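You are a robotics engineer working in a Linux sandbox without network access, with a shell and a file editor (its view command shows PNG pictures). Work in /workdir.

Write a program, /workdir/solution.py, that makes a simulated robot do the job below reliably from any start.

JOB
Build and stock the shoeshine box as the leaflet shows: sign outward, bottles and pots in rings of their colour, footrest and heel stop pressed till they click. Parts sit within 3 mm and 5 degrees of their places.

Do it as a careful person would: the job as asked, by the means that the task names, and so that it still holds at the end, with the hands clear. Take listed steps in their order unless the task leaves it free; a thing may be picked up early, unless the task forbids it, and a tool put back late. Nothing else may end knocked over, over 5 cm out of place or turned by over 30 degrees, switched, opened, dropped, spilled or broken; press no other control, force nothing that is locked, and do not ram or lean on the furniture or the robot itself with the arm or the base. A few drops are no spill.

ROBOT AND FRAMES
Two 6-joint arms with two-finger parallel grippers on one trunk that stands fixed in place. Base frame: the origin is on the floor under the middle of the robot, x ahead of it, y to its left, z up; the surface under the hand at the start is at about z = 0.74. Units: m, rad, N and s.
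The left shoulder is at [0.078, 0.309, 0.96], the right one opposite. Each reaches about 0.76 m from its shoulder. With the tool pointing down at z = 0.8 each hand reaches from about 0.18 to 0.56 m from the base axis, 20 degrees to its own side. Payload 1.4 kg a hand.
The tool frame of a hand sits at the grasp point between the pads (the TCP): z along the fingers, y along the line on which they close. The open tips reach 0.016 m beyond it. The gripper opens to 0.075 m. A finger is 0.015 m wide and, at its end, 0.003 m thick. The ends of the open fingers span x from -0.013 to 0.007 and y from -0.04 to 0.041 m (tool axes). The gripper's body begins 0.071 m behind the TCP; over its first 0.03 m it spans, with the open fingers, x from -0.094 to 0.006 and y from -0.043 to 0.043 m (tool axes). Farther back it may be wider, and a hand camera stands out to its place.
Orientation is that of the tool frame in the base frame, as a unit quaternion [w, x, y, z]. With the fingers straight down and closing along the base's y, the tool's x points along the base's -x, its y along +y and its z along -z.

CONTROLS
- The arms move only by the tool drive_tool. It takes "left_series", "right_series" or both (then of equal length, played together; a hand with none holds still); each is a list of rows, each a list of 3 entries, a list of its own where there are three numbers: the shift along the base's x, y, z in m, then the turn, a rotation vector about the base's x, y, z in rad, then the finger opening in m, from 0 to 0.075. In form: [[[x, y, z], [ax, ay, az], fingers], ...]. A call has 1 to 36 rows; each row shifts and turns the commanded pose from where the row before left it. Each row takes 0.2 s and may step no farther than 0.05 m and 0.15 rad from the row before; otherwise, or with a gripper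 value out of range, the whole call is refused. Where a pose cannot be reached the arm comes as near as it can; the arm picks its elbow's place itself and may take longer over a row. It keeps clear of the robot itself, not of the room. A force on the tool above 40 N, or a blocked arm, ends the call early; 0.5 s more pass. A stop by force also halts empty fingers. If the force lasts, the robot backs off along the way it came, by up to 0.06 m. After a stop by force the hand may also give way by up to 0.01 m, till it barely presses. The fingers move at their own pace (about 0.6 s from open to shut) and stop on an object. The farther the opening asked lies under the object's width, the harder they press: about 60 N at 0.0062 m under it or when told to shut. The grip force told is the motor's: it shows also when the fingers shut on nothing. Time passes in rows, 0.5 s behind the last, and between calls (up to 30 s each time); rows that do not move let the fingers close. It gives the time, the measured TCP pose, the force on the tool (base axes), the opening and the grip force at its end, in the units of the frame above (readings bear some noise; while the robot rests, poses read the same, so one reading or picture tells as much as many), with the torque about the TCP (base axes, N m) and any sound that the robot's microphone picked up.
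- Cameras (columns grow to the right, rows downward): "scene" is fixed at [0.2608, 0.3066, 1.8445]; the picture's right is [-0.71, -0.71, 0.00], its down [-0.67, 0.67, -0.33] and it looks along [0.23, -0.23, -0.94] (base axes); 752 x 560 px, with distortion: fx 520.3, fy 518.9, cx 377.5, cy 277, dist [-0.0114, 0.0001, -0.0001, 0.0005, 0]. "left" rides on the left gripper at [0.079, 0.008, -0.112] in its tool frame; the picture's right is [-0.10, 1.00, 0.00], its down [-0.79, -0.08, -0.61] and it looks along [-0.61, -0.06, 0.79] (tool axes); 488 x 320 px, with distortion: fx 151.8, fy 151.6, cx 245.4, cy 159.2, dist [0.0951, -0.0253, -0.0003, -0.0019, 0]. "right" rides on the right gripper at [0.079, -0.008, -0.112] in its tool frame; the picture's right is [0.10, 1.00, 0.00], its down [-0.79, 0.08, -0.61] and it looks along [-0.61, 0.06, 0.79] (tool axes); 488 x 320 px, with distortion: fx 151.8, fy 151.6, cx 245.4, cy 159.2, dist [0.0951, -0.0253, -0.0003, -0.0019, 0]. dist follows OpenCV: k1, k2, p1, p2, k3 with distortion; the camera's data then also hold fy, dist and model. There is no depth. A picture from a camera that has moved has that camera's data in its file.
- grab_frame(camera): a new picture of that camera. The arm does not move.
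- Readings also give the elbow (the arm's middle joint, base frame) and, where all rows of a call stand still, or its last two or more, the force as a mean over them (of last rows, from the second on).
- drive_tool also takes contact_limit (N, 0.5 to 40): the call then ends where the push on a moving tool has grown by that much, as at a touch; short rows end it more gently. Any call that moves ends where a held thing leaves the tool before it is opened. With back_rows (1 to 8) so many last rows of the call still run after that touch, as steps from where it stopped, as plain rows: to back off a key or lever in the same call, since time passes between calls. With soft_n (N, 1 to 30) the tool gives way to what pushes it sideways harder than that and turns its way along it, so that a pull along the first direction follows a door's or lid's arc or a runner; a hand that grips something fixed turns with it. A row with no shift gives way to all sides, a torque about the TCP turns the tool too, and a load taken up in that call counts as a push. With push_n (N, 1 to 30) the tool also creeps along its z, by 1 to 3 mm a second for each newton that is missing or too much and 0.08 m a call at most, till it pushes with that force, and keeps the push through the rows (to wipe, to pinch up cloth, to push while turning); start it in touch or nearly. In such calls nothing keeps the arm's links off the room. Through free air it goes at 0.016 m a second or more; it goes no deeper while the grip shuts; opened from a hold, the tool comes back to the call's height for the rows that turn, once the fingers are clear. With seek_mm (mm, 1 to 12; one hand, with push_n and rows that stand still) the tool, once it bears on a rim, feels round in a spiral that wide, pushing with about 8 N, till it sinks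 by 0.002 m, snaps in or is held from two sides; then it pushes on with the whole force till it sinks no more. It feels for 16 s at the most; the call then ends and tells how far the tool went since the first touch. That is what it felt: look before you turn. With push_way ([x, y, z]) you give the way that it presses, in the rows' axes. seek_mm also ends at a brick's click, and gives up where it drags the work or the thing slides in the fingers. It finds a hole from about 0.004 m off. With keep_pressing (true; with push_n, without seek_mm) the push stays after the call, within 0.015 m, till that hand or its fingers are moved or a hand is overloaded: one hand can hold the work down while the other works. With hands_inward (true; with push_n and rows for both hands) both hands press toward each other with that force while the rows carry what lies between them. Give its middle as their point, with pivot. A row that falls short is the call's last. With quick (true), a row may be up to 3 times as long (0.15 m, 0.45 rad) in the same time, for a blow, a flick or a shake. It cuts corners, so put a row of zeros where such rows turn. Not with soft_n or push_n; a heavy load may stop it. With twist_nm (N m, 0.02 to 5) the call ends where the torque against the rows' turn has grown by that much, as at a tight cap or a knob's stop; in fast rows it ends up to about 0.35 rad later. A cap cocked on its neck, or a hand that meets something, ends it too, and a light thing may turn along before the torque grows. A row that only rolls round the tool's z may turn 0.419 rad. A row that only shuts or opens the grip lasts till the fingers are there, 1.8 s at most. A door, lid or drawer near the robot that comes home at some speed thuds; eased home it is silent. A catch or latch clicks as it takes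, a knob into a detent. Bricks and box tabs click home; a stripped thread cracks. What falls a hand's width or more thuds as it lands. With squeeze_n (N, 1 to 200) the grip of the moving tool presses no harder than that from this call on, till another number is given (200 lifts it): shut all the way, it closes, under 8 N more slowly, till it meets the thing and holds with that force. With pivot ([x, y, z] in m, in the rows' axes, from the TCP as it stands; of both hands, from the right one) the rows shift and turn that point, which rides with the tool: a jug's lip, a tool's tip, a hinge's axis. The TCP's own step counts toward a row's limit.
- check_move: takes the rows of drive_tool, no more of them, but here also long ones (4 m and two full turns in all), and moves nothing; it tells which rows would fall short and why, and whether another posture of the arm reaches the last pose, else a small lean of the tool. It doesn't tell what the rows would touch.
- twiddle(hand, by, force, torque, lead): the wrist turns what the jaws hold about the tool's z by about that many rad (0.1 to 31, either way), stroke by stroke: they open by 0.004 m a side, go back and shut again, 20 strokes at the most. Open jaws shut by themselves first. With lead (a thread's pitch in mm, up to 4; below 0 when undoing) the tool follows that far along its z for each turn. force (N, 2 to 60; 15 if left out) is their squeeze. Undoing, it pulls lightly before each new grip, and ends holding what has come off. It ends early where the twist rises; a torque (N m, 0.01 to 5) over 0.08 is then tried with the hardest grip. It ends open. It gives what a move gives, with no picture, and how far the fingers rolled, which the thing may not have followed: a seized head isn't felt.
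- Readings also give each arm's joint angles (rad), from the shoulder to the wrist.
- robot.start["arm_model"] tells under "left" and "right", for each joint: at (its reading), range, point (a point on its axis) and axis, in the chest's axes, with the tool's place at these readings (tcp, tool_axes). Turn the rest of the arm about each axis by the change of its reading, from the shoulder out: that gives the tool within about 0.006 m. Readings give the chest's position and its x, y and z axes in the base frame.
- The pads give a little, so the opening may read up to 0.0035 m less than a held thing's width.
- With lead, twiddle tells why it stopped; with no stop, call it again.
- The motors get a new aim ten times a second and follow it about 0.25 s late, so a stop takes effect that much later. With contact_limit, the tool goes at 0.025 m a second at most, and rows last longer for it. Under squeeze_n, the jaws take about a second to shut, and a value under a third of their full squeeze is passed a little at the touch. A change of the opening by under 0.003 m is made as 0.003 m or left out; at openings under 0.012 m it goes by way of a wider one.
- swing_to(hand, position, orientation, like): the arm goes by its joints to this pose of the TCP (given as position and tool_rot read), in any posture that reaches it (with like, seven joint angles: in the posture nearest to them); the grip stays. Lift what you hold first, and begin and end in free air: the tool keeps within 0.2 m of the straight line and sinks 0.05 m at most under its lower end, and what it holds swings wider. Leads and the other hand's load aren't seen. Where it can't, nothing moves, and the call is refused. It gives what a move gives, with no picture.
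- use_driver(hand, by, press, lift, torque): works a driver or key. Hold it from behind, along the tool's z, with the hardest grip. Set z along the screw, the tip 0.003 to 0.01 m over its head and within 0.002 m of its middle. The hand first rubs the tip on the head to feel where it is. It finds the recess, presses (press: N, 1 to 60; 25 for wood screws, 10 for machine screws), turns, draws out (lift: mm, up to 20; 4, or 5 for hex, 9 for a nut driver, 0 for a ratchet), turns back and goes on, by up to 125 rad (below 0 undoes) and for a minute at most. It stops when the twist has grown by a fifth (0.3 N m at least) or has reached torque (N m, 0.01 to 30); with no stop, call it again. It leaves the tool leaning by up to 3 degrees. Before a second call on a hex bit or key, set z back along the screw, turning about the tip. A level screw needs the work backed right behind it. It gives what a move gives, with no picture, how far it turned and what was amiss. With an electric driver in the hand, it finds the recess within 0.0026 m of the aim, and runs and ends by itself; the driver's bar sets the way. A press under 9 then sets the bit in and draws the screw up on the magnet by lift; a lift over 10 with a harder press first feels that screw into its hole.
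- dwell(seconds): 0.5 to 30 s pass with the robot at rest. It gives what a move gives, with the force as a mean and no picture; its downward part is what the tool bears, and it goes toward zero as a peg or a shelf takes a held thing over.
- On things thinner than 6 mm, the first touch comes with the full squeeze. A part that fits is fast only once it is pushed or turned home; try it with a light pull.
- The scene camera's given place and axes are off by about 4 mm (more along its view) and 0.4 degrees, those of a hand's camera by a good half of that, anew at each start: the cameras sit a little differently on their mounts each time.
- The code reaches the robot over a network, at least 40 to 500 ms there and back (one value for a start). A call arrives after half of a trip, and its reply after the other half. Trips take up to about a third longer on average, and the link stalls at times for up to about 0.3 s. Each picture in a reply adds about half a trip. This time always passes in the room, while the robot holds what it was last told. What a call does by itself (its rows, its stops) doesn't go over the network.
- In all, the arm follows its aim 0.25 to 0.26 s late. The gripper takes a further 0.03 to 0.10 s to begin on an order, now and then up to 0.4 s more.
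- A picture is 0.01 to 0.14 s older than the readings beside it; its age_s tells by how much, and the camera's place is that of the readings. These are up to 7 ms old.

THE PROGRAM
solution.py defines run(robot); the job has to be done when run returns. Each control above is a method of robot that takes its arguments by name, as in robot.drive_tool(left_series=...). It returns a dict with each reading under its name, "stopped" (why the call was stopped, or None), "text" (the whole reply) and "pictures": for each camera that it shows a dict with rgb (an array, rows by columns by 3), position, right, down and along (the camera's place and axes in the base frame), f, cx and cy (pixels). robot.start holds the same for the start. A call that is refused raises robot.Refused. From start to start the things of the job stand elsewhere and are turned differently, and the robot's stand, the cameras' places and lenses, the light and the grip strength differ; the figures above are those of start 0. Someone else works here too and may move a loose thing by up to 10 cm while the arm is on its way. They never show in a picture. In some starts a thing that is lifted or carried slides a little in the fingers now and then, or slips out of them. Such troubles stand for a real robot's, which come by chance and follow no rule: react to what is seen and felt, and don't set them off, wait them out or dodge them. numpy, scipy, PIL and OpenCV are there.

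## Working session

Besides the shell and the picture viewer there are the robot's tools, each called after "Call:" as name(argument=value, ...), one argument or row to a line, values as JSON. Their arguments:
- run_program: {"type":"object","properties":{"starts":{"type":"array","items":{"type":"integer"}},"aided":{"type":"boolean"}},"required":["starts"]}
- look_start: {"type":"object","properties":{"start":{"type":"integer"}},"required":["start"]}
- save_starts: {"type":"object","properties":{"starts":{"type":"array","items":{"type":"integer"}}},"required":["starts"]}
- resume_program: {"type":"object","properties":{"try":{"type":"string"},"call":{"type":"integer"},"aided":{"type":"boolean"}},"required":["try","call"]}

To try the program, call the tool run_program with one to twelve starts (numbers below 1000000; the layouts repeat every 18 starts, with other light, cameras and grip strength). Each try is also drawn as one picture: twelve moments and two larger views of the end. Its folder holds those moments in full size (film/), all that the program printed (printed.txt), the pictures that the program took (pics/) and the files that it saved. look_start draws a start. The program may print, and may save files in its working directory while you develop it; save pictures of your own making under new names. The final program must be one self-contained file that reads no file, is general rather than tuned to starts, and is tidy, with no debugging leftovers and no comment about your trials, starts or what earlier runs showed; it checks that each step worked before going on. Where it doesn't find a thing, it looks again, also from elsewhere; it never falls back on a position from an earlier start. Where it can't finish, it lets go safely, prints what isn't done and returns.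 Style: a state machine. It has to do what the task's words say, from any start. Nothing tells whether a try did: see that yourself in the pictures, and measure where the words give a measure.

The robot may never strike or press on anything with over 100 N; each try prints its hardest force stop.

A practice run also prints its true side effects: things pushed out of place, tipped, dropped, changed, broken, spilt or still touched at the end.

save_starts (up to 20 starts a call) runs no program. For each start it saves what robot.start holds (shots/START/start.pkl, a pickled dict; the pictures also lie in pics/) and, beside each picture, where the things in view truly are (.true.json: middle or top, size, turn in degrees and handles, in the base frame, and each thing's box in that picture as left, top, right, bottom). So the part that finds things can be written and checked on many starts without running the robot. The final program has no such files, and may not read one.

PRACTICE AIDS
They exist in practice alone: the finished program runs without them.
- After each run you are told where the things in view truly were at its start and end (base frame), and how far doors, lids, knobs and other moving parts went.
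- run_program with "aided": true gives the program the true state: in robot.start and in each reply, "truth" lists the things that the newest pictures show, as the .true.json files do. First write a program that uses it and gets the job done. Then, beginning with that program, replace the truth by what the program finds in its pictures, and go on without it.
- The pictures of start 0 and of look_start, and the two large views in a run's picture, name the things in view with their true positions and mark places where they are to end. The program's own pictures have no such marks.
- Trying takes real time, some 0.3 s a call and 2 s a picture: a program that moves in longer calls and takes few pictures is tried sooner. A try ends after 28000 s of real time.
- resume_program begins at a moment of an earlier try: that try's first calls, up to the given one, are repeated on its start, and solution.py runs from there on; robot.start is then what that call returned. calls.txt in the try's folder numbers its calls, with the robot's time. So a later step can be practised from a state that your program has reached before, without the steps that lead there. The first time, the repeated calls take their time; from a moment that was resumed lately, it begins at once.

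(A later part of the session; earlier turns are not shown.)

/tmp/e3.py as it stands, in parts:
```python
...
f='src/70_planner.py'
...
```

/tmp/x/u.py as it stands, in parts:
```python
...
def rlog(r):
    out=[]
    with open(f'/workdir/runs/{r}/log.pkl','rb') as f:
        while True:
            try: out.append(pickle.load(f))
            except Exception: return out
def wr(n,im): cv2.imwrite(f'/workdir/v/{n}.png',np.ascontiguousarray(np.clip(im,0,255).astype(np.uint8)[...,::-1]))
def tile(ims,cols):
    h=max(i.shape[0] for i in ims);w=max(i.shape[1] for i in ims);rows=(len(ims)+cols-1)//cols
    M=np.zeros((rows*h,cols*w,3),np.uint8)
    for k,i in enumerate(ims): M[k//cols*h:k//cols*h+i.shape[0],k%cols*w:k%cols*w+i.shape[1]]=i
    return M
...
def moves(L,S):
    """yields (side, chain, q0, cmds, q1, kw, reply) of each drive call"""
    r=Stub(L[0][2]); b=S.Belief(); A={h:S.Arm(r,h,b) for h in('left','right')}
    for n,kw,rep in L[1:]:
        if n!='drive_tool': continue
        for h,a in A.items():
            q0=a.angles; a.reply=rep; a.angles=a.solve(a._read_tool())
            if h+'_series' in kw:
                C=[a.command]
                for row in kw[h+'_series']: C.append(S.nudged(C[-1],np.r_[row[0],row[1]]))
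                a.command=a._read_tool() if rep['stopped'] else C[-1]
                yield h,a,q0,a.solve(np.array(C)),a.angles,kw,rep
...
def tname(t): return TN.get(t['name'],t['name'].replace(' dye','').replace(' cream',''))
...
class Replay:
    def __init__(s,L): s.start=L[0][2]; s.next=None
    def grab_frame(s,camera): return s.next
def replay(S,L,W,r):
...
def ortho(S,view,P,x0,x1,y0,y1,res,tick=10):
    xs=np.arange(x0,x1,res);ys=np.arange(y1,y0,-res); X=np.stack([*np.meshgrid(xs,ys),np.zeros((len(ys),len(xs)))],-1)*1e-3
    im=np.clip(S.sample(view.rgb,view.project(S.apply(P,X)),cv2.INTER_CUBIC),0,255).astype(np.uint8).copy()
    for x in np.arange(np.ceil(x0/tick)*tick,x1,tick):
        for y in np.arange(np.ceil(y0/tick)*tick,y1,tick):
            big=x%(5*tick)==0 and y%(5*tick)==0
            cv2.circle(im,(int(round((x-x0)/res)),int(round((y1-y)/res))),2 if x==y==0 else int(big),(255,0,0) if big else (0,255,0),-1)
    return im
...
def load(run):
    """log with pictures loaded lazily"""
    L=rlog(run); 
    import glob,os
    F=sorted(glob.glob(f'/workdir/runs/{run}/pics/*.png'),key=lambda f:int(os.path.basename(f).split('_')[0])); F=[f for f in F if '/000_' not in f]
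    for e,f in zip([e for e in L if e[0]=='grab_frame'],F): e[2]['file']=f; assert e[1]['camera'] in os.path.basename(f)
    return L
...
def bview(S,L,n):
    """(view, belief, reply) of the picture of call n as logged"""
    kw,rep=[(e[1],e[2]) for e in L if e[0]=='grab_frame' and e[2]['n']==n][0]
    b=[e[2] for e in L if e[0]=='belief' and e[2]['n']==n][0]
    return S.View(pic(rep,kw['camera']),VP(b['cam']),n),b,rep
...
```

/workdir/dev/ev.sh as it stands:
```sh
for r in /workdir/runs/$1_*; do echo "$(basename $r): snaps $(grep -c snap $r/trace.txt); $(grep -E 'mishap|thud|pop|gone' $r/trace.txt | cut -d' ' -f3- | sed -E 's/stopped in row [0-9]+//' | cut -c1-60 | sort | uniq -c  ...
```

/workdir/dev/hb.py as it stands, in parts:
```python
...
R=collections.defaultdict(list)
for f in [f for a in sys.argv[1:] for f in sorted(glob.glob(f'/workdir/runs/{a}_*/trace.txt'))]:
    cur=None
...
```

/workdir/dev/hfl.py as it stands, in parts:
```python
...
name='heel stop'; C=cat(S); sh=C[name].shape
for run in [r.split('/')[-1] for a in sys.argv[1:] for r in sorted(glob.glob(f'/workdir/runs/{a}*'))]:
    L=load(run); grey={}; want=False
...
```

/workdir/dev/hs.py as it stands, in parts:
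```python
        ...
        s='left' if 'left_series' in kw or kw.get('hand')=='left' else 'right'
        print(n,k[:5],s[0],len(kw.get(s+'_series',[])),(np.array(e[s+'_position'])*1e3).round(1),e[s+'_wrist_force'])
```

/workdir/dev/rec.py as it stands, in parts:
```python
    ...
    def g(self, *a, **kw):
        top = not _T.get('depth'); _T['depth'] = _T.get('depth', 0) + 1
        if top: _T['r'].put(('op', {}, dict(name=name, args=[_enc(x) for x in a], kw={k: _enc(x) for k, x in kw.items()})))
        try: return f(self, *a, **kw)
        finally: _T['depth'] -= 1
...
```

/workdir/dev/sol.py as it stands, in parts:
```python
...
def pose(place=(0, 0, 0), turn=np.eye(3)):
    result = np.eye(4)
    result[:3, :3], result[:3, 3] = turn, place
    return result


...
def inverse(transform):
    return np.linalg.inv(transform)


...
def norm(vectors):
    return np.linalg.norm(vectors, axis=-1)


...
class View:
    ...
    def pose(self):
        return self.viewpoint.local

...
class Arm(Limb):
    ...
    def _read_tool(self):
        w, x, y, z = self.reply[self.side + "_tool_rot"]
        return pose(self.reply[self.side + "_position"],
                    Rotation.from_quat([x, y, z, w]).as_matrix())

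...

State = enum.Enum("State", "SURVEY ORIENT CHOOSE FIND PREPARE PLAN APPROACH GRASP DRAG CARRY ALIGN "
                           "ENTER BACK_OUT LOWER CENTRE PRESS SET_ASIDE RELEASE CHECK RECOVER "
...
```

Call:
run_program(
  starts=[124,129,131,132,133,134,135,136,137,138],
)

```text
start 124: the program ran to its end; ended at 1402 s after 729 calls; force stops 0; side effects: none; picture: runs/045_start124/film.png
truly, at the start (base frame, m): box frame middle [0.423, -0.02, 0.811], turned 99.0 degrees; sign panel middle [0.455, 0.285, 0.765], turned -90.0 degrees; long panel middle [0.535, 0.285, 0.765], turned -90.0 degrees; end panel middle [0.495, 0.36, 0.765], turned -90.0 degrees; end panel middle [0.495, 0.21, 0.765], turned -90.0 degrees; brown dye bottle middle [0.267, -0.269, 0.787], turned -2.0 degrees; black dye bottle middle [0.275, -0.366, 0.787], turned -32.0 degrees; white dye bottle middle [0.572, -0.273, 0.787], turned -37.0 degrees; round dauber middle [0.439, -0.32, 0.788], turned -106.0 degrees; round dauber middle [0.667, -0.386, 0.788], turned 156.0 degrees; black cream pot middle [0.388, -0.266, 0.777], turned 7.0 degrees; red cream pot middle [0.422, -0.485, 0.777], turned 64.0 degrees; brown cream pot middle [0.413, -0.405, 0.777], turned -6.0 degrees; well deck middle [0.305, 0.285, 0.76], turned -90.0 degrees; buffing brush middle [0.342, -0.359, 0.755], turned -92.0 degrees; pillar middle [0.453, -0.22, 0.775], turned 177.0 degrees
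truly, at the end (base frame, m): box frame middle [0.423, -0.02, 0.811], turned 99.0 degrees; long panel middle [0.354, -0.03, 0.773], turned -81.0 degrees; end panel middle [0.405, 0.097, 0.773], turned -171.0 degrees; end panel middle [0.441, -0.136, 0.773], turned -171.0 degrees; brown dye bottle middle [0.48, -0.094, 0.799], turned -3.0 degrees; black dye bottle middle [0.474, -0.049, 0.799], turned 12.0 degrees; white dye bottle middle [0.466, -0.004, 0.799], turned 3.0 degrees; round dauber middle [0.459, 0.04, 0.8], turned -72.0 degrees; round dauber middle [0.454, 0.078, 0.8], turned -99.0 degrees; black cream pot middle [0.388, -0.088, 0.789], turned -52.0 degrees; red cream pot middle [0.38, -0.028, 0.789], turned 134.0 degrees; brown cream pot middle [0.371, 0.036, 0.789], turned 41.0 degrees; well deck middle [0.423, -0.02, 0.798], turned 99.0 degrees; buffing brush middle [0.423, -0.02, 0.812], turned 99.0 degrees; pillar middle [0.436, -0.104, 0.837], turned 118.0 degrees; pillar middle [0.41, 0.064, 0.837], turned -173.0 degrees
The box is built and stocked.
calls 729 real 1960 cpu 279

start 129: the program ran to its end; ended at 1554 s after 777 calls; force stops 0; side effects: none; picture: runs/045_start129/film.png
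truly, at the start (base frame, m): box frame middle [0.441, 0.058, 0.811], turned -88.0 degrees; sign panel middle [0.505, 0.385, 0.765], turned -90.0 degrees; long panel middle [0.585, 0.385, 0.765], turned -90.0 degrees; end panel middle [0.545, 0.46, 0.765], turned -90.0 degrees; end panel middle [0.545, 0.31, 0.765], turned -90.0 degrees; brown dye bottle middle [0.271, -0.212, 0.787], turned 166.0 degrees; black dye bottle middle [0.264, -0.316, 0.787], turned -80.0 degrees; white dye bottle middle [0.484, -0.263, 0.787], turned 19.0 degrees; round dauber middle [0.529, -0.123, 0.788], turned -137.0 degrees; round dauber middle [0.309, -0.141, 0.788], turned 25.0 degrees; black cream pot middle [0.332, -0.299, 0.777], turned -93.0 degrees; red cream pot middle [0.646, -0.196, 0.777], turned 150.0 degrees; brown cream pot middle [0.619, -0.039, 0.777], turned 103.0 degrees; well deck middle [0.355, 0.385, 0.76], turned -90.0 degrees; buffing brush middle [0.393, -0.233, 0.755], turned 83.0 degrees; pillar middle [0.785, -0.134, 0.775], turned 57.0 degrees
truly, at the end (base frame, m): box frame middle [0.441, 0.058, 0.811], turned -89.0 degrees; sign panel middle [0.371, 0.056, 0.773], turned -89.0 degrees; end panel middle [0.444, -0.06, 0.773], turned -178.0 degrees; brown dye bottle middle [0.393, 0.139, 0.799], turned -123.0 degrees; black dye bottle middle [0.394, 0.091, 0.799], turned -82.0 degrees; white dye bottle middle [0.395, 0.047, 0.799], turned 92.0 degrees; round dauber middle [0.396, -0.036, 0.8], turned -143.0 degrees; round dauber middle [0.395, 0.002, 0.8], turned 74.0 degrees; black cream pot middle [0.482, 0.12, 0.789], turned 63.0 degrees; red cream pot middle [0.484, 0.059, 0.789], turned -166.0 degrees; brown cream pot middle [0.485, -0.005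, 0.789], turned 60.0 degrees; well deck middle [0.44, 0.057, 0.798], turned -89.0 degrees; buffing brush middle [0.44, 0.057, 0.812], turned 90.0 degrees; pillar middle [0.443, -0.027, 0.837], turned 69.0 degrees; pillar middle [0.439, 0.143, 0.837], turned -141.0 degrees; footrest middle [0.441, 0.056, 0.881], turned -88.0 degrees
The box is built and stocked.
calls 777 real 2073 cpu 306

start 131: the program ran to its end; ended at 1657 s after 756 calls; force stops 0; side effects: none; picture: runs/045_start131/film.png
truly, at the start (base frame, m): box frame middle [0.486, 0.185, 0.811], turned -84.0 degrees; sign panel middle [0.555, 0.485, 0.765], turned -90.0 degrees; long panel middle [0.635, 0.485, 0.765], turned -90.0 degrees; end panel middle [0.595, 0.56, 0.765], turned -90.0 degrees; end panel middle [0.595, 0.41, 0.765], turned -90.0 degrees; brown dye bottle middle [0.488, -0.174, 0.787], turned -83.0 degrees; black dye bottle middle [0.629, 0.023, 0.787], turned 47.0 degrees; white dye bottle middle [0.577, 0.007, 0.787], turned 90.0 degrees; round dauber middle [0.379, -0.026, 0.788], turned 107.0 degrees; round dauber middle [0.505, 0.006, 0.788], turned -64.0 degrees; black cream pot middle [0.652, -0.249, 0.777], turned 15.0 degrees; red cream pot middle [0.425, -0.172, 0.777], turned 134.0 degrees; brown cream pot middle [0.419, -0.244, 0.777], turned 156.0 degrees; well deck middle [0.405, 0.485, 0.76], turned -90.0 degrees; buffing brush middle [0.524, -0.109, 0.755], turned -8.0 degrees; pillar middle [0.316, -0.005, 0.775], turned -107.0 degrees
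truly, at the end (base frame, m): box frame middle [0.486, 0.186, 0.811], turned -84.0 degrees; sign panel middle [0.416, 0.179, 0.773], turned -84.0 degrees; end panel middle [0.497, 0.068, 0.773], turned -174.0 degrees; end panel middle [0.473, 0.302, 0.773], turned 6.0 degrees; brown dye bottle middle [0.431, 0.263, 0.799], turned -143.0 degrees; black dye bottle middle [0.436, 0.217, 0.799], turned 72.0 degrees; white dye bottle middle [0.44, 0.171, 0.799], turned 121.0 degrees; round dauber middle [0.444, 0.128, 0.8], turned 129.0 degrees; round dauber middle [0.448, 0.09, 0.8], turned -89.0 degrees; black cream pot middle [0.522, 0.253, 0.789], turned 67.0 degrees; red cream pot middle [0.528, 0.191, 0.789], turned -168.0 degrees; brown cream pot middle [0.534, 0.13, 0.789], turned 129.0 degrees; well deck middle [0.485, 0.186, 0.798], turned -84.0 degrees; buffing brush middle [0.485, 0.187, 0.812], turned 96.0 degrees; pillar middle [0.477, 0.27, 0.837], turned -20.0 degrees; pillar middle [0.494, 0.101, 0.837], turned 96.0 degrees
The box is built and stocked.
calls 756 real 2156 cpu 361

start 132: the program ran to its end; ended at 1372 s after 735 calls; force stops 0; side effects: none; picture: runs/045_start132/film.png
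truly, at the start (base frame, m): box frame middle [0.447, 0.137, 0.811], turned -89.0 degrees; sign panel middle [0.505, 0.435, 0.765], turned -90.0 degrees; long panel middle [0.585, 0.435, 0.765], turned -90.0 degrees; end panel middle [0.545, 0.51, 0.765], turned -90.0 degrees; end panel middle [0.545, 0.36, 0.765], turned -90.0 degrees; brown dye bottle middle [0.317, -0.144, 0.787], turned -80.0 degrees; black dye bottle middle [0.451, -0.33, 0.787], turned -51.0 degrees; white dye bottle middle [0.45, -0.188, 0.787], turned -10.0 degrees; round dauber middle [0.53, -0.065, 0.788], turned 33.0 degrees; round dauber middle [0.636, -0.177, 0.788], turned 82.0 degrees; black cream pot middle [0.55, -0.319, 0.777], turned 178.0 degrees; red cream pot middle [0.585, 0.094, 0.777], turned -11.0 degrees; brown cream pot middle [0.633, -0.03, 0.777], turned -7.0 degrees; well deck middle [0.355, 0.435, 0.76], turned -90.0 degrees; buffing brush middle [0.334, -0.281, 0.755], turned -164.0 degrees; pillar middle [0.286, -0.051, 0.775], turned -20.0 degrees
truly, at the end (base frame, m): box frame middle [0.447, 0.137, 0.811], turned -89.0 degrees; sign panel middle [0.377, 0.136, 0.773], turned -89.0 degrees; end panel middle [0.449, 0.019, 0.773], turned -179.0 degrees; end panel middle [0.445, 0.254, 0.773], turned 1.0 degrees; brown dye bottle middle [0.4, 0.218, 0.799], turned 11.0 degrees; black dye bottle middle [0.4, 0.17, 0.799], turned 10.0 degrees; white dye bottle middle [0.402, 0.126, 0.799], turned 9.0 degrees; round dauber middle [0.402, 0.081, 0.8], turned 88.0 degrees; round dauber middle [0.401, 0.043, 0.8], turned 63.0 degrees; black cream pot middle [0.489, 0.198, 0.789], turned -137.0 degrees; red cream pot middle [0.49, 0.138, 0.789], turned -3.0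 degrees; brown cream pot middle [0.491, 0.075, 0.789], turned -87.0 degrees; well deck middle [0.447, 0.136, 0.798], turned -89.0 degrees; buffing brush middle [0.447, 0.136, 0.812], turned -88.0 degrees; pillar middle [0.446, 0.222, 0.837], turned 4.0 degrees; pillar middle [0.448, 0.051, 0.837], turned -90.0 degrees
The box is built and stocked.
calls 735 real 1913 cpu 301

start 133: the program ran to its end; ended at 1681 s after 688 calls; force stops 0; side effects: none; picture: runs/045_start133/film.png
truly, at the start (base frame, m): box frame middle [0.435, 0.195, 0.811], turned -87.0 degrees; sign panel middle [0.505, 0.485, 0.765], turned -90.0 degrees; long panel middle [0.585, 0.485, 0.765], turned -90.0 degrees; end panel middle [0.545, 0.56, 0.765], turned -90.0 degrees; end panel middle [0.545, 0.41, 0.765], turned -90.0 degrees; brown dye bottle middle [0.327, -0.08, 0.787], turned 159.0 degrees; black dye bottle middle [0.589, -0.285, 0.787], turned 41.0 degrees; white dye bottle middle [0.606, -0.018, 0.787], turned 103.0 degrees; round dauber middle [0.419, -0.075, 0.788], turned 132.0 degrees; round dauber middle [0.345, -0.158, 0.788], turned -170.0 degrees; black cream pot middle [0.604, 0.086, 0.777], turned 6.0 degrees; red cream pot middle [0.36, -0.012, 0.777], turned 87.0 degrees; brown cream pot middle [0.249, -0.119, 0.777], turned 84.0 degrees; well deck middle [0.355, 0.485, 0.76], turned -90.0 degrees; buffing brush middle [0.441, -0.208, 0.755], turned 129.0 degrees; pillar middle [0.623, 0.211, 0.775], turned 132.0 degrees
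truly, at the end (base frame, m): box frame middle [0.434, 0.195, 0.811], turned -87.0 degrees; sign panel middle [0.364, 0.191, 0.773], turned -87.0 degrees; end panel middle [0.439, 0.078, 0.773], turned -177.0 degrees; end panel middle [0.429, 0.313, 0.773], turned 3.0 degrees; brown dye bottle middle [0.385, 0.275, 0.799], turned -127.0 degrees; black dye bottle middle [0.387, 0.229, 0.799], turned 105.0 degrees; white dye bottle middle [0.389, 0.183, 0.799], turned 133.0 degrees; round dauber middle [0.39, 0.14, 0.8], turned 147.0 degrees; round dauber middle [0.391, 0.102, 0.8], turned 176.0 degrees; black cream pot middle [0.475, 0.26, 0.789], turned -1.0 degrees; red cream pot middle [0.478, 0.198, 0.789], turned 161.0 degrees; brown cream pot middle [0.482, 0.135, 0.789], turned 159.0 degrees; well deck middle [0.434, 0.195, 0.798], turned -87.0 degrees; buffing brush middle [0.434, 0.196, 0.812], turned 92.0 degrees; pillar middle [0.43, 0.281, 0.837], turned 180.0 degrees; pillar middle [0.438, 0.11, 0.837], turned -111.0 degrees
The box is built and stocked.
calls 688 real 2070 cpu 276

start 134: the program ran to its end; ended at 1429 s after 694 calls; force stops 0; side effects: none; picture: runs/045_start134/film.png
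truly, at the start (base frame, m): box frame middle [0.44, 0.074, 0.811], turned -172.0 degrees; sign panel middle [0.455, 0.335, 0.765], turned -90.0 degrees; long panel middle [0.535, 0.335, 0.765], turned -90.0 degrees; end panel middle [0.495, 0.41, 0.765], turned -90.0 degrees; end panel middle [0.495, 0.26, 0.765], turned -90.0 degrees; brown dye bottle middle [0.432, -0.35, 0.787], turned 45.0 degrees; black dye bottle middle [0.291, -0.152, 0.787], turned -91.0 degrees; white dye bottle middle [0.33, -0.06, 0.787], turned 82.0 degrees; round dauber middle [0.301, -0.217, 0.788], turned 0.0 degrees; round dauber middle [0.593, -0.354, 0.788], turned 50.0 degrees; black cream pot middle [0.389, -0.198, 0.777], turned 129.0 degrees; red cream pot middle [0.627, -0.265, 0.777], turned -115.0 degrees; brown cream pot middle [0.38, -0.436, 0.777], turned 39.0 degrees; well deck middle [0.305, 0.335, 0.76], turned -90.0 degrees; buffing brush middle [0.289, -0.376, 0.755], turned 81.0 degrees; pillar middle [0.492, -0.215, 0.775], turned 179.0 degrees
truly, at the end (base frame, m): box frame middle [0.441, 0.07, 0.811], turned -171.0 degrees; sign panel middle [0.43, 0.139, 0.773], turned -171.0 degrees; long panel middle [0.452, 0.001, 0.773], turned -171.0 degrees; end panel middle [0.324, 0.052, 0.773], turned 99.0 degrees; brown dye bottle middle [0.516, 0.128, 0.799], turned 65.0 degrees; black dye bottle middle [0.469, 0.121, 0.799], turned -17.0 degrees; white dye bottle middle [0.424, 0.114, 0.799], turned 137.0 degrees; round dauber middle [0.38, 0.106, 0.8], turned 43.0 degrees; round dauber middle [0.343, 0.099, 0.8], turned 86.0 degrees; black cream pot middle [0.509, 0.035, 0.789], turned 178.0 degrees; red cream pot middle [0.448, 0.026, 0.789], turned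 -94.0 degrees; brown cream pot middle [0.387, 0.016, 0.789], turned 37.0 degrees; well deck middle [0.441, 0.07, 0.798], turned -171.0 degrees; buffing brush middle [0.439, 0.069, 0.812], turned -172.0 degrees; pillar middle [0.358, 0.057, 0.837], turned -140.0 degrees; pillar middle [0.526, 0.084, 0.837], turned 151.0 degrees
The box is built and stocked.
calls 694 real 1926 cpu 260

start 135: the program ran to its end; ended at 1649 s after 807 calls; force stops 0; side effects: none; picture: runs/045_start135/film.png
truly, at the start (base frame, m): box frame middle [0.454, 0.083, 0.811], turned 83.0 degrees; sign panel middle [0.455, 0.385, 0.765], turned -90.0 degrees; long panel middle [0.535, 0.385, 0.765], turned -90.0 degrees; end panel middle [0.495, 0.46, 0.765], turned -90.0 degrees; end panel middle [0.495, 0.31, 0.765], turned -90.0 degrees; brown dye bottle middle [0.323, -0.22, 0.787], turned 14.0 degrees; black dye bottle middle [0.258, -0.157, 0.787], turned 37.0 degrees; white dye bottle middle [0.3, -0.084, 0.787], turned 146.0 degrees; round dauber middle [0.228, -0.061, 0.788], turned -116.0 degrees; black cream pot middle [0.384, -0.28, 0.777], turned -113.0 degrees; red cream pot middle [0.469, -0.115, 0.777], turned 27.0 degrees; brown cream pot middle [0.676, -0.339, 0.777], turned 32.0 degrees; well deck middle [0.305, 0.385, 0.76], turned -90.0 degrees; buffing brush middle [0.306, -0.398, 0.755], turned -42.0 degrees; pillar middle [0.626, -0.214, 0.775], turned -80.0 degrees; pillar middle [0.505, -0.195, 0.775], turned -118.0 degrees
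truly, at the end (base frame, m): box frame middle [0.431, 0.049, 0.811], turned 103.0 degrees; long panel middle [0.362, 0.033, 0.773], turned 103.0 degrees; end panel middle [0.402, 0.164, 0.773], turned -167.0 degrees; end panel middle [0.458, -0.066, 0.773], turned -166.0 degrees; brown dye bottle middle [0.494, -0.02, 0.799], turned 18.0 degrees; black dye bottle middle [0.482, 0.025, 0.799], turned 28.0 degrees; white dye bottle middle [0.472, 0.07, 0.799], turned 141.0 degrees; round dauber middle [0.461, 0.112, 0.8], turned -46.0 degrees; round dauber middle [0.453, 0.149, 0.8], turned 138.0 degrees; black cream pot middle [0.401, -0.021, 0.789], turned -149.0 degrees; red cream pot middle [0.386, 0.039, 0.789], turned 168.0 degrees; brown cream pot middle [0.373, 0.098, 0.789], turned 88.0 degrees; well deck middle [0.43, 0.049, 0.798], turned 103.0 degrees; buffing brush middle [0.43, 0.049, 0.812], turned 105.0 degrees; pillar middle [0.41, 0.132, 0.837], turned -48.0 degrees; pillar middle [0.45, -0.033, 0.837], turned -74.0 degrees
The box is built and stocked.
calls 807 real 2126 cpu 322

start 136: the program ran to its end; ended at 1468 s after 712 calls; force stops 0; side effects: none; picture: runs/045_start136/film.png
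truly, at the start (base frame, m): box frame middle [0.384, 0.013, 0.811], turned -85.0 degrees; sign panel middle [0.455, 0.335, 0.765], turned -90.0 degrees; long panel middle [0.535, 0.335, 0.765], turned -90.0 degrees; end panel middle [0.495, 0.41, 0.765], turned -90.0 degrees; end panel middle [0.495, 0.26, 0.765], turned -90.0 degrees; brown dye bottle middle [0.298, -0.342, 0.787], turned 94.0 degrees; black dye bottle middle [0.519, -0.125, 0.787], turned -71.0 degrees; white dye bottle middle [0.374, -0.239, 0.787], turned -92.0 degrees; round dauber middle [0.365, -0.17, 0.788], turned -75.0 degrees; round dauber middle [0.577, 0.093, 0.788], turned -96.0 degrees; black cream pot middle [0.429, -0.348, 0.777], turned -102.0 degrees; red cream pot middle [0.436, -0.182, 0.777], turned 175.0 degrees; brown cream pot middle [0.342, -0.416, 0.777], turned 114.0 degrees; well deck middle [0.305, 0.335, 0.76], turned -90.0 degrees; buffing brush middle [0.23, -0.184, 0.755], turned 122.0 degrees; pillar middle [0.236, -0.275, 0.775], turned 114.0 degrees
truly, at the end (base frame, m): box frame middle [0.384, 0.013, 0.811], turned -85.0 degrees; sign panel middle [0.313, 0.008, 0.773], turned -85.0 degrees; end panel middle [0.394, -0.105, 0.773], turned 5.0 degrees; brown dye bottle middle [0.33, 0.09, 0.799], turned 127.0 degrees; black dye bottle middle [0.335, 0.044, 0.799], turned 12.0 degrees; white dye bottle middle [0.339, -0.002, 0.799], turned -56.0 degrees; round dauber middle [0.341, -0.045, 0.8], turned -13.0 degrees; round dauber middle [0.345, -0.083, 0.8], turned -131.0 degrees; black cream pot middle [0.422, 0.078, 0.789], turned -104.0 degrees; red cream pot middle [0.426, 0.016, 0.789], turned -169.0 degrees; brown cream pot middle [0.432, -0.046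, 0.789], turned -170.0 degrees; well deck middle [0.383, 0.013, 0.798], turned -85.0 degrees; buffing brush middle [0.383, 0.012, 0.812], turned 95.0 degrees; pillar middle [0.39, -0.072, 0.837], turned 176.0 degrees; pillar middle [0.377, 0.097, 0.837], turned 28.0 degrees; footrest middle [0.384, 0.011, 0.881], turned -85.0 degrees
The box is built and stocked.
calls 712 real 2103 cpu 345

start 137: the program ran to its end; ended at 1553 s after 743 calls; force stops 0; side effects: none; picture: runs/045_start137/film.png
truly, at the start (base frame, m): box frame middle [0.521, 0.035, 0.811], turned -99.0 degrees; sign panel middle [0.505, 0.335, 0.765], turned -90.0 degrees; long panel middle [0.585, 0.335, 0.765], turned -90.0 degrees; end panel middle [0.545, 0.41, 0.765], turned -90.0 degrees; end panel middle [0.545, 0.26, 0.765], turned -90.0 degrees; brown dye bottle middle [0.28, -0.183, 0.787], turned -94.0 degrees; black dye bottle middle [0.291, -0.266, 0.787], turned 93.0 degrees; white dye bottle middle [0.627, -0.28, 0.787], turned 169.0 degrees; round dauber middle [0.362, 0.056, 0.788], turned 115.0 degrees; round dauber middle [0.376, -0.246, 0.788], turned -154.0 degrees; black cream pot middle [0.609, -0.157, 0.777], turned -124.0 degrees; red cream pot middle [0.737, -0.292, 0.777], turned 98.0 degrees; brown cream pot middle [0.35, -0.128, 0.777], turned 17.0 degrees; well deck middle [0.355, 0.335, 0.76], turned -90.0 degrees; buffing brush middle [0.312, -0.436, 0.755], turned -59.0 degrees; pillar middle [0.436, -0.198, 0.775], turned 60.0 degrees
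truly, at the end (base frame, m): box frame middle [0.52, 0.036, 0.811], turned -99.0 degrees; sign panel middle [0.451, 0.047, 0.773], turned -99.0 degrees; end panel middle [0.502, -0.081, 0.773], turned 171.0 degrees; end panel middle [0.538, 0.153, 0.773], turned -9.0 degrees; brown dye bottle middle [0.488, 0.124, 0.799], turned -53.0 degrees; black dye bottle middle [0.48, 0.079, 0.799], turned 142.0 degrees; white dye bottle middle [0.472, 0.033, 0.799], turned -105.0 degrees; round dauber middle [0.458, -0.048, 0.8], turned 137.0 degrees; round dauber middle [0.466, -0.011, 0.8], turned -162.0 degrees; black cream pot middle [0.573, 0.09, 0.789], turned -60.0 degrees; red cream pot middle [0.563, 0.029, 0.789], turned 69.0 degrees; brown cream pot middle [0.553, -0.032, 0.789], turned -1.0 degrees; well deck middle [0.52, 0.036, 0.798], turned -99.0 degrees; buffing brush middle [0.519, 0.039, 0.812], turned 80.0 degrees; pillar middle [0.534, 0.12, 0.837], turned 53.0 degrees; pillar middle [0.507, -0.048, 0.837], turned 13.0 degrees
The box is built and stocked.
calls 743 real 2043 cpu 303

start 138: the program ran to its end; ended at 1247 s after 700 calls; force stops 0; side effects: none; picture: runs/045_start138/film.png
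truly, at the start (base frame, m): box frame middle [0.455, 0.028, 0.811], turned -88.0 degrees; sign panel middle [0.505, 0.335, 0.765], turned -90.0 degrees; long panel middle [0.585, 0.335, 0.765], turned -90.0 degrees; end panel middle [0.545, 0.41, 0.765], turned -90.0 degrees; end panel middle [0.545, 0.26, 0.765], turned -90.0 degrees; brown dye bottle middle [0.631, -0.172, 0.787], turned 123.0 degrees; black dye bottle middle [0.547, -0.217, 0.787], turned -68.0 degrees; white dye bottle middle [0.508, -0.455, 0.787], turned -131.0 degrees; round dauber middle [0.426, -0.236, 0.788], turned 48.0 degrees; round dauber middle [0.463, -0.157, 0.788], turned 117.0 degrees; black cream pot middle [0.428, -0.314, 0.777], turned 145.0 degrees; red cream pot middle [0.284, -0.266, 0.777], turned -106.0 degrees; brown cream pot middle [0.709, -0.33, 0.777], turned 157.0 degrees; well deck middle [0.355, 0.335, 0.76], turned -90.0 degrees; buffing brush middle [0.33, -0.378, 0.755], turned -29.0 degrees; pillar middle [0.614, 0.054, 0.775], turned 131.0 degrees
truly, at the end (base frame, m): box frame middle [0.454, 0.028, 0.811], turned -88.0 degrees; sign panel middle [0.384, 0.027, 0.773], turned -88.0 degrees; end panel middle [0.457, -0.089, 0.773], turned -178.0 degrees; end panel middle [0.45, 0.146, 0.773], turned 2.0 degrees; brown dye bottle middle [0.406, 0.107, 0.799], turned 139.0 degrees; black dye bottle middle [0.407, 0.06, 0.799], turned -9.0 degrees; white dye bottle middle [0.408, 0.016, 0.799], turned -27.0 degrees; round dauber middle [0.409, -0.028, 0.8], turned 52.0 degrees; round dauber middle [0.41, -0.066, 0.8], turned -155.0 degrees; black cream pot middle [0.494, 0.091, 0.789], turned -125.0 degrees; red cream pot middle [0.497, 0.029, 0.789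], turned -149.0 degrees; brown cream pot middle [0.5, -0.033, 0.789], turned 112.0 degrees; well deck middle [0.453, 0.027, 0.798], turned -88.0 degrees; buffing brush middle [0.454, 0.027, 0.812], turned 92.0 degrees; pillar middle [0.456, -0.057, 0.837], turned 129.0 degrees; pillar middle [0.451, 0.112, 0.837], turned -21.0 degrees
The box is built and stocked.
calls 700 real 1832 cpu 276
```

```bash
cd /workdir/dev && export OMP_NUM_THREADS=1 OPENBLAS_NUM_THREADS=1; ./ev.sh 045; ls ../runs/045_start137; grep -n "hop.*brush" ../runs/045_start137/trace.txt; for r in ../runs/04[45]_*; do echo "$(basename $r) $(grep -c 'note centre' $r/trace.txt) $(grep 'note centre' $r/trace.txt | tail -1 | cut -d' ' -f5-) | $(grep -A12 '== RELEASE brush' $r/trace.txt | grep ' check' | tail -1 | cut -d' ' -f4-9)"; done
```

```text
045_start124: snaps 2;  
045_start129: snaps 2;  
045_start131: snaps 2;  1 mishap (left hand): the held thing left the tool; the comma; 1 mishap the brown bottle is not between the fingers;  1 BACK_OUT white bottle; 1 FIND brown bottle;
045_start132: snaps 2;   1 BACK_OUT heel stop;
045_start133: snaps 2;  
045_start134: snaps 2;   1 BACK_OUT heel stop;
045_start135: snaps 2;   1 FIND heel stop;
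045_start136: snaps 2;   1 BACK_OUT footrest;
045_start137: snaps 2;  1 mishap (left hand): the held thing left the tool; the comma;  1 FIND deck;
045_start138: snaps 2;   2 BACK_OUT footrest;
calls.txt
film
film.png
log.pkl
pics
printed.txt
solution.py
trace.txt
516:560 1175s hop right True 2.30 brush [32.0 -0.0 29.9] 30.00
044_start112 1 [-0.59 -0.00 1.14] -0.95 | [-1.0 0.3 1.9] [0.09 1.12 -0.55]
044_start120 2 [-0.44 -0.13 -0.60] 0.67 | [0.16 0.22 1.00] [0.38 -1.32 -0.53]
044_start121 3 [0.33 -0.23 -1.41] 1.75 | [0.25 -0.26 1.48] [0.24 0.54 -0.53]
044_start122 2 [0.71 0.28 0.02] 0.13 | [0.84 0.42 0.66] [-0.40 -0.06 -1.28]
044_start123 3 [0.6 -0.4 -2.0] 2.50 | [-0.02 0.09 1.25] [0.6 0.1 1.8]
044_start124 2 [0.19 0.58 0.57] -0.38 | [0.7 0.7 1.6] [-0.22 -0.77 -0.59]
044_start125 1 [0.7 0.3 1.5] -1.25 | [0.9 0.3 1.7] [0.16 -0.28 -0.50]
044_start126 5 [-0.5 -0.6 -2.4] 2.52 | [0.9 -0.2 1.6] [-0.39 1.16 -0.07]
044_start127 2 [-0.4 0.1 -2.2] 2.58 | [-0.56 0.04 1.10] [-0.16 -0.21 -1.40]
044_start74 1 [0.05 -0.31 0.38] -0.05 | [0.08 0.84 1.30] [0.70 0.72 -0.28]
045_start124 2 [0.27 -0.28 -0.84] 1.23 | [0.10 -0.41 1.28] [0.14 0.34 -0.47]
045_start129 5 [-0.5 -0.2 -2.2] 2.40 | [-0.03 0.10 1.31] [0.2 0.5 1.6]
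045_start131 2 [0.65 -0.34 0.79] -0.47 | [0.51 -0.41 1.47] [0.26 -0.35 0.21]
045_start132 4 [-0.54 -0.07 -0.32] 0.79 | [-0.94 -0.08 0.62] [1.4 1.9 -0.9]
045_start133 4 [-0.2 -0.3 -2.0] 2.23 | [-0.29 -0.33 1.45] [0.17 -0.23 0.97]
045_start134 3 [0.27 0.71 -0.57] 0.64 | [0.46 0.88 1.18] [-0.24 0.03 1.08]
045_start135 1 [0.2 0.6 1.8] -1.51 | [0.2 0.2 1.6] [-0.17 0.01 -1.34]
045_start136 3 [-0.2 0.2 -1.6] 1.82 | [-0.2 0.0 1.5] [-0.23 1.02 -0.47]
045_start137 2 [0.29 0.46 0.33] -0.04 | [0.12 0.58 1.33] [0.33 0.58 -0.04]
045_start138 1 [-0.7 -0.3 1.5] -1.26 | [-1.1 -0.4 1.9] [-0.24 1.07 0.12]
```

```bash
cd /workdir/dev && export OMP_NUM_THREADS=1 OPENBLAS_NUM_THREADS=1 && grep -n "def brush_shape" -A8 ../src/20_shapes.py; grep -n "RECESS" ../src/20_shapes.py; ./t.sh 045_start137 560 660 "hop|check|centre|brush|seated" 110; cat > bb.py <<'EOF'
from u import *; import sol as S
run=sys.argv[1]; out=[]
for k,kw,e in rlog(run):
    if k=='belief' and int(sys.argv[2])<=e['n']<=int(sys.argv[3]):
        D=e['things']['deck']; f=e['fits'].get('brush'); g=e['fits'].get('deck')
        out.append('%d%s %.1f'%(e['n'],(e['side'] or 's')[0],(S.inverse(D)@e['things']['brush'])[0,3]*1e3)+('/%.1f(%.2f)'%((S.inverse(g[0])@f[0])[0,3]*1e3,f[1]) if f and g else ''))
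print('; '.join(out))
EOF
python bb.py 045_start137 566 680
```

```text
259:def brush_shape():
260-    shape = Shape("orange", 2, 5).prism(rectangle(50, 15.5), 15, 30, rounding=3.5)
261-    return shape.prism(rectangle(49, 14.3), 0, 15, "bristle", lids=(True, False))
262-
263-
264-def footrest_shape():
265-    side = [(-115, 11.7), (-99.5, 21.8), (50, 27.5), (95.5, 22.5), (118, 8)]
266-    outline = [(x, -y) for x, y in side] + side[::-1]
267-    shape = Shape("teak", 2.5, 5).prism(outline, 0, 18, rounding=2).disc(HEEL_HOLE_X, 0, 18, 4.2)
184:RECESS_DEPTH, HEEL_HOLE_X, PIN_LENGTH, BATTEN_HEIGHT = 4, -40, 10, 16
560 check [2.2 0.2 0.2] [0.2 -1.0 -0.0] fit 0.88
560 hop right True 2.3 brush [32.0 -0.0 29.9] 30.00
571 watch left brush [-0.1 0.7 -0.2 -0.3 -0.1 1.1] 2.16
582 seated -0.3 fit 0.79
582 note centre [0.9 0.5 0.7] -0.39
585 note centre [0.2 0.4 0.3] -0.04
589 check [0.1 0.5 1.3] [0.3 0.5 -0.0] fit 0.84
589 hop left True 1.6 pillar 1 [-1.0 1.7 58.3] 40.00
611 seated 56.1 fit 0.89
613 seated 15.7 fit 0.93
615 seated 3.4 fit 0.91
617 seated 0.1 fit 0.95
620 check [-0.0 -0.3 -0.2] [-0.1 -0.1 -0.0] fit 0.91
620 hop right True 1.2 pillar 2 [-1.4 -0.4 58.6] 30.00
642 seated 56.7 fit 0.95
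644 seated 15.5 fit 0.96
646 seated 2.3 fit 0.95
648 seated -0.1 fit 0.90
651 check [0.0 -0.1 0.2] [0.2 -0.2 -0.0] fit 0.90
651 hop right True 1.7 footrest [5.1 -0.0 18.1] 40.00
566r 499.2; 568r 499.0; 571r 0.4/-1.0(0.74); 573l 0.0/-0.1(0.86); 575l -1.0/-1.2(0.84); 576r -0.8/-0.5(0.63); 578l 1.2/0.8(0.86); 579r 0.9/0.4(0.77); 581l 0.6/0.5(0.86); 582r 0.7/0.7(0.79); 584l 0.5/0.4(0.85); 585r 0.5/0.5(0.75); 588l 0.4/0.5(0.84); 589r 0.6/1.0(0.84); 593l 0.7; 595l 0.7; 597l 0.7; 599l 0.7; 601l 0.4/-1.1(0.90); 603l 0.4/1.3(0.87); 605l 0.3/0.2(0.92); 607l 0.3/-0.5(0.89); 609l 0.3/0.3(0.89); 611l 0.3/0.2(0.90); 613l 0.2/0.4(0.87); 615l 0.3/0.4(0.82); 617l 0.3/0.4(0.82); 620l 0.3/0.3(0.87); 624r 0.3; 626r 0.3; 628r 0.3; 630r 0.3; 632r 0.3; 634r 0.4/1.1(0.83); 636r 0.5/0.9(0.84); 638r 0.5/0.6(0.83); 640r 0.6/1.3(0.89); 642r 0.6/0.6(0.90); 644r 0.6/0.6(0.87); 646r 0.6/0.7(0.93); 648r 0.6/0.7(0.92); 651r 0.6/0.4(0.89); 654r 0.6; 656r 0.6; 658r 0.6; 660r 0.6; 662l 0.6; 664l 0.6; 665r 0.6; 667l 0.6; 668r 0.6; 670l 0.6; 671r 0.6; 673l 0.6; 674r 0.6; 676l 0.6; 677r 0.6; 679l 0.6; 680r 0.6
```

```bash
cd /workdir/dev && export OMP_NUM_THREADS=1 OPENBLAS_NUM_THREADS=1 && python bb.py 045_start137 681 750 | tr ';' '\n' | grep / | tr '\n' ';'; echo; cat > bt.py <<'EOF'
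# true lengthwise offset of the brush on the deck, over the states after its release (aided runs)
from u import *; import glob
for run in [r.split('/')[-1] for a in sys.argv[1:] for r in sorted(glob.glob(f'/workdir/runs/{a}_*'))]:
    on=False; D={}
    for k,kw,e in rlog(run):
        if k=='trace':
            st=e['a'][1:]; on|=st==('RELEASE','brush')
            if on and st[0]=='APPROACH' or st[0] in('RELEASE','REVIEW'): key=st[0][:3]+'.'+st[1][:2]
        if k=='grab_frame' and on:
            T={tname(t):t for t in e.get('truth',[])}
            if 'brush' in T and 'deck' in T:
                y=np.radians(T['deck']['yaw']); D.setdefault(key,[]).append(np.subtract(T['brush']['centre'],T['deck']['centre'])[:2]@(np.cos(y),np.sin(y))*1e3)
    print(run,*['%s %.1f'%(k,np.mean(v)) for k,v in D.items()])
EOF
python bt.py 043 034; sed -n '/def deck_shape/,/return/p' ../src/20_shapes.py
```

```text
 704r 0.6/0.9(0.44); 709r 0.6/0.7(0.43); 739l 0.6/1.4(0.54);
043_start103 REL.br -1.0 APP.pi -1.0 REL.pi -1.0 APP.fo -1.0 REL.fo -1.0 APP.he -1.0 REL.he 0.0 REV.he 0.0
043_start112 REL.br 0.9 APP.pi 0.9 REL.pi 0.9 APP.fo 0.9 REL.fo 0.9 APP.he 0.9
043_start113 REL.br -0.1 APP.pi -0.1 REL.pi -0.1 APP.fo -0.1 REL.fo -0.1 APP.he -0.1 REL.he -0.1 REV.he -0.1
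043_start114 REL.br 0.0 APP.pi 0.0 REL.pi 0.0 APP.fo 0.0 REL.fo 0.0 APP.he 0.0 REL.he 0.0 REV.he 0.0
043_start115 REL.br -1.0 APP.pi -1.0 REL.pi -1.0 APP.fo -1.0 REL.fo -1.0 APP.he -0.8 REL.he -0.2 REV.he 0.0
043_start116 REL.br -0.2 APP.pi -0.1 REL.pi 0.0 APP.fo 0.0 REL.fo 0.0 APP.he 0.0 REL.he 0.0 REV.he 0.0
043_start117 REL.br -0.9 APP.pi -0.9 REL.pi -0.9 APP.fo -0.9 REL.fo -0.9 APP.he -0.9 REL.he -0.9 REV.he -0.9
043_start119 REL.br 0.0 APP.pi 0.0 REL.pi 0.0 APP.fo 0.3 REL.fo 3.0 APP.he 3.0 REL.he 3.0 REV.he 3.0
034_start67 REL.br -2.0 APP.pi -2.0 REL.pi -2.0 APP.fo -2.0 REL.fo -2.0 APP.he -2.0 REL.he -2.0 REV.he -2.0
034_start69 REL.br -1.0 APP.pi -1.0 REL.pi -1.0 APP.fo -1.0 REL.fo -1.0 APP.he -1.0 REL.he -0.9 REV.he -0.9
034_start70 REL.br -0.8 APP.pi -0.8 REL.pi -0.8 APP.fo -0.8 REL.fo -0.8 APP.he -0.8 REL.he -0.8 REV.he -0.8
034_start71 REL.br 1.2 APP.pi 1.8 REL.pi 2.2 APP.fo 2.2 REL.fo 2.1 APP.he 2.1 REL.he 2.1 REV.he 2.1
034_start72 REL.br 1.0 APP.pi 1.0 REL.pi 1.0 APP.fo 1.0 REL.fo 1.0 APP.he 1.0 REL.he 1.0 REV.he 1.0
034_start73 REL.br 1.0 APP.pi 1.0 REL.pi 1.0 APP.fo 1.0 REL.fo 1.0 APP.he 1.0 REL.he 1.0 REV.he 1.0
034_start74 REL.br 1.0 APP.pi 1.0 REL.pi 1.0 APP.fo 1.0 REL.fo 1.0 APP.he 1.0 REL.he 1.0 REV.he 1.0
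034_start75 REL.br 2.0 APP.pi 2.0 REL.pi 2.0 APP.fo 2.0 REL.fo 2.0 APP.he 1.9 REL.he 1.3 REV.he 1.0
034_start76 REL.br -0.1 APP.pi -0.1 REL.pi -0.1 APP.fo -0.1 REL.fo 0.0 APP.he 0.0 REL.he 0.0 REV.he 0.0
034_start77 REL.br -1.1 APP.pi -1.1 REL.pi -1.1 APP.fo -1.1 REL.fo -1.0 APP.he -1.0 REL.he -1.0 REV.he -1.0
034_start78 REL.br 1.0 APP.pi 1.0 REL.pi 1.0 APP.fo 1.0 REL.fo 1.0 APP.he 1.0 REL.he 1.0 REV.he 1.0
034_start84 REL.br 0.0 APP.pi 0.0 REL.pi 0.0 APP.fo 0.0 REL.fo -0.0 APP.he -0.0 REL.he -0.0 REV.he -0.0
def deck_shape():
    shape = Shape("birch", 3, 9).prism(rectangle(132, 84), 0, 8, rounding=1.3)
    for wells, radius in ((POT_WELLS.values(), 25.6), (BOTTLE_WELLS.values(), 20.6),
                          (DAUBER_WELLS, 13.3), ([(-ROD_X, 0), (ROD_X, 0)], 4.5)):
        for x, y in wells:
            shape.disc(x, y, 8, radius)
    return shape.stripe(51.4, 16.4, 0, 0, 8)
```

```bash
cd /workdir/dev && export OMP_NUM_THREADS=1 OPENBLAS_NUM_THREADS=1 && python - <<'EOF'
from u import *
on=False; prev=None
for k,kw,e in rlog('043_start119'):
    if k=='trace': st=e['a'][1:]; on=st[1]=='footrest'
    if k=='grab_frame' and on and e['n']>500:
        T={tname(t):t for t in e.get('truth',[])}; s=[(n,T[n]['centre'],T[n]['yaw'],T[n]['tilt']) for n in('brush','deck') if n in T]
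        if s!=prev and len(s)==2: print(e['n'],kw['camera'],st[0],s); prev=s
EOF
grep -E "footrest" ../runs/043_start119/trace.txt | grep -E "==|hop|watch" | awk '$1>500' | cut -c1-100 | tr '\n' ';'
```

```text
804 right APPROACH [('brush', [0.52, 0.035, 0.812], 81.0, 0), ('deck', [0.52, 0.035, 0.798], -99.0, 0)]
822 left ENTER [('brush', [0.52, 0.034, 0.812], 81.0, 0), ('deck', [0.52, 0.035, 0.798], -99.0, 0)]
833 left RELEASE [('brush', [0.52, 0.033, 0.812], 81.0, 0), ('deck', [0.52, 0.036, 0.798], -99.0, 0)]
801 1380s hop right True 1.63 footrest [5.1 -0.0 18.1] 40.00;801 1380s == APPROACH footrest;805 1390s == GRASP footrest;810 1394s == CARRY footrest;812 1401s == ALIGN footrest;812 1401s watch left footrest [-0.36 -0.06 0.47 -1.23 -0.32 -0.28] 1.24;820 1414s == ENTER footrest;823 1418s == LOWER footrest;826 1421s == PRESS footrest;830 1436s == RELEASE footrest;834 1440s == CHECK footrest;834 1440s == CHOOSE footrest;834 1440s == PREPARE footrest;834 1440s == PLAN footrest;
```

```bash
cd /workdir/dev && export OMP_NUM_THREADS=1 OPENBLAS_NUM_THREADS=1 && cat > pp.py <<'EOF'
from u import *; import glob, re
for run in [r.split('/')[-1] for a in sys.argv[1:] for r in sorted(glob.glob(f'/workdir/runs/{a}*'))]:
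    out=[]; st=('',''); last=None
    for k,kw,e in rlog(run):
        if k=='trace': st=e['a'][1:]
        if k=='op' and e['name']=='take': side=e['args'][0][1]; pitch=np.degrees(np.arctan2(-e['args'][2][2,0],-e['args'][2][2,2]))
        if k=='drive_tool' and st[1]=='footrest' and side+'_series' in kw:
            p=np.array(e[side+'_position'])*1e3
            if st[0] in('PRESS',): out.append('%s%.0f n%d%s d%s F%s'%(side[0],pitch,len(kw[side+'_series']),'!'*('snap' in e['text']),(p-last).round(1).tolist(),np.round(e[side+'_wrist_force']).astype(int).tolist()))
            last=p
    print(run[1:3]+run[9:],'; '.join(out).replace(', ',' '))
EOF
python pp.py 043_start11 045_start13 044_start12[15]
```

```text
43112 l20 n9 d[-0.1 0.4 -0.3] F[-6 2 -3]; l20 n13! d[-0.3 -0.7 -1.0] F[2 -2 3]
43113 l20 n9 d[-0.1 0.0 -1.6] F[-1 0 3]; l20 n13! d[-0.2 0.2 -1.0] F[-4 0 0]
43114 l10 n9 d[0.3 -0.5 -0.9] F[-1 0 4]; l10 n13! d[-0.1 0.7 -1.1] F[-5 1 1]
43115 l-0 n9 d[0.7 0.0 -0.7] F[-3 0 2]; l-0 n13! d[-0.8 -0.5 -0.9] F[-4 1 0]
43116 r30 n9 d[-0.1 -0.1 -1.5] F[-1 -1 2]; r30 n13! d[-0.3 0.4 -1.0] F[-2 -3 2]
43117 l-0 n9 d[0.1 1.2 -1.2] F[-4 1 0]; l-0 n13! d[0.2 -0.2 -1.0] F[0 -1 1]
43119 r40 n9 d[-0.8 -0.2 -1.0] F[-2 -1 2]; r40 n13 d[0.3 -0.9 -0.3] F[2 2 4]; r40 n16! d[0.2 0.4 -0.9] F[-6 -2 1]
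45131 l20 n9! d[0.0 0.5 -1.9] F[-3 0 2]
45132 l10 n9 d[0.0 0.8 -0.6] F[-2 2 2]; l10 n13! d[0.0 -0.2 -1.2] F[1 0 3]
45133 l-0 n9 d[0.7 -0.4 -0.6] F[1 -1 4]; l-0 n13! d[0.0 -0.2 -1.2] F[0 -2 4]
45134 r30 n9 d[-0.4 -0.2 -1.4] F[-1 0 3]; r30 n13! d[0.2 0.0 -1.2] F[-3 -1 -1]
45135 l20 n9! d[-0.6 -0.3 -2.0] F[0 0 4]
45136 r20 n9 d[-0.1 -0.1 -0.4] F[1 1 4]; r20 n13! d[0.0 0.4 -0.8] F[2 2 4]
45137 r40 n9 d[-0.4 -0.8 -1.1] F[0 -1 2]; r40 n13 d[0.2 0.1 0.0] F[-6 -2 -1]; r40 n16! d[0.1 0.3 -1.2] F[-2 0 2]
45138 l20 n9! d[0.0 0.1 -1.4] F[2 -1 2]
44121 l20 n9! d[-1.2 -0.6 -1.6] F[-3 0 0]
44125 l10 n9 d[0.4 0.0 -1.0] F[-1 0 3]; l10 n13! d[-0.6 -0.1 -1.2] F[-5 2 -1]
```

```bash
cd /workdir/dev && export OMP_NUM_THREADS=1 OPENBLAS_NUM_THREADS=1 && python - <<'EOF'
from u import *; import glob,os
A=[]
for run in [r.split('/')[-1] for r in sorted(glob.glob('/workdir/runs/0[234]*')) if os.path.exists(r+'/log.pkl')]:
    seen=set()
    for k,kw,e in rlog(run):
        if k=='grab_frame':
            T={tname(t):t for t in e.get('truth',[])}
            if 'brush' in T and 'deck' in T and abs(T['brush']['centre'][2]-.812)<.0006 and T['brush']['tilt']==0:
                y=np.radians(T['deck']['yaw']); d=np.subtract(T['brush']['centre'],T['deck']['centre'])[:2]*1e3
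                if np.linalg.norm(d)<10: seen.add((round(abs(d@(np.cos(y),np.sin(y))),1),round(abs(d@(-np.sin(y),np.cos(y))),1)))
    if seen: A.append(np.max(list(seen),0))
A=np.array(A); print(np.sort(A[:,0])); print(np.sort(A[:,1]))
import sol as S
L=load('045_start137'); ims=[]
for n in (571,573,588,589,646,739):
    v,b,rep=bview(S,L,n); P=b['fits']['deck'][0] if 'deck' in b['fits'] else b['things']['deck']
    ims.append(ortho(S,v,P@S.pose(np.array((0,0,.008))),-70,70,-30,30,.2))
wr('a',tile(ims,2))
EOF
```

```text
[0.  0.  0.  0.  0.  0.1 0.1 0.1 0.2 0.8 0.9 1.  1.  1.  1.  1.  1.  1.  1.  1.  1.  1.  1.  1.  1.  1.  1.  1.  1.  1.  1.  1.1 1.1 1.1 1.1 1.1 1.1 1.2 1.7 1.9 1.9 1.9
 2.  2.  2.  2.  2.  2.  2.  2.  2.  2.  2.  2.  2.1 2.2 2.3 2.9 3.  3. ]
[0.  0.  0.1 0.1 0.1 0.1 0.2 0.2 0.2 0.2 0.8 0.9 0.9 0.9 0.9 1.  1.  1.  1.  1.  1.  1.  1.  1.  1.  1.  1.  1.  1.  1.  1.  1.  1.  1.  1.  1.  1.  1.  1.  1.  1.  1.1
 1.1 1.1 1.1 1.2 1.2 1.2 1.7 1.7 1.8 1.9 2.  2.  2.  2.  2.  2.1 2.2 2.2]
```

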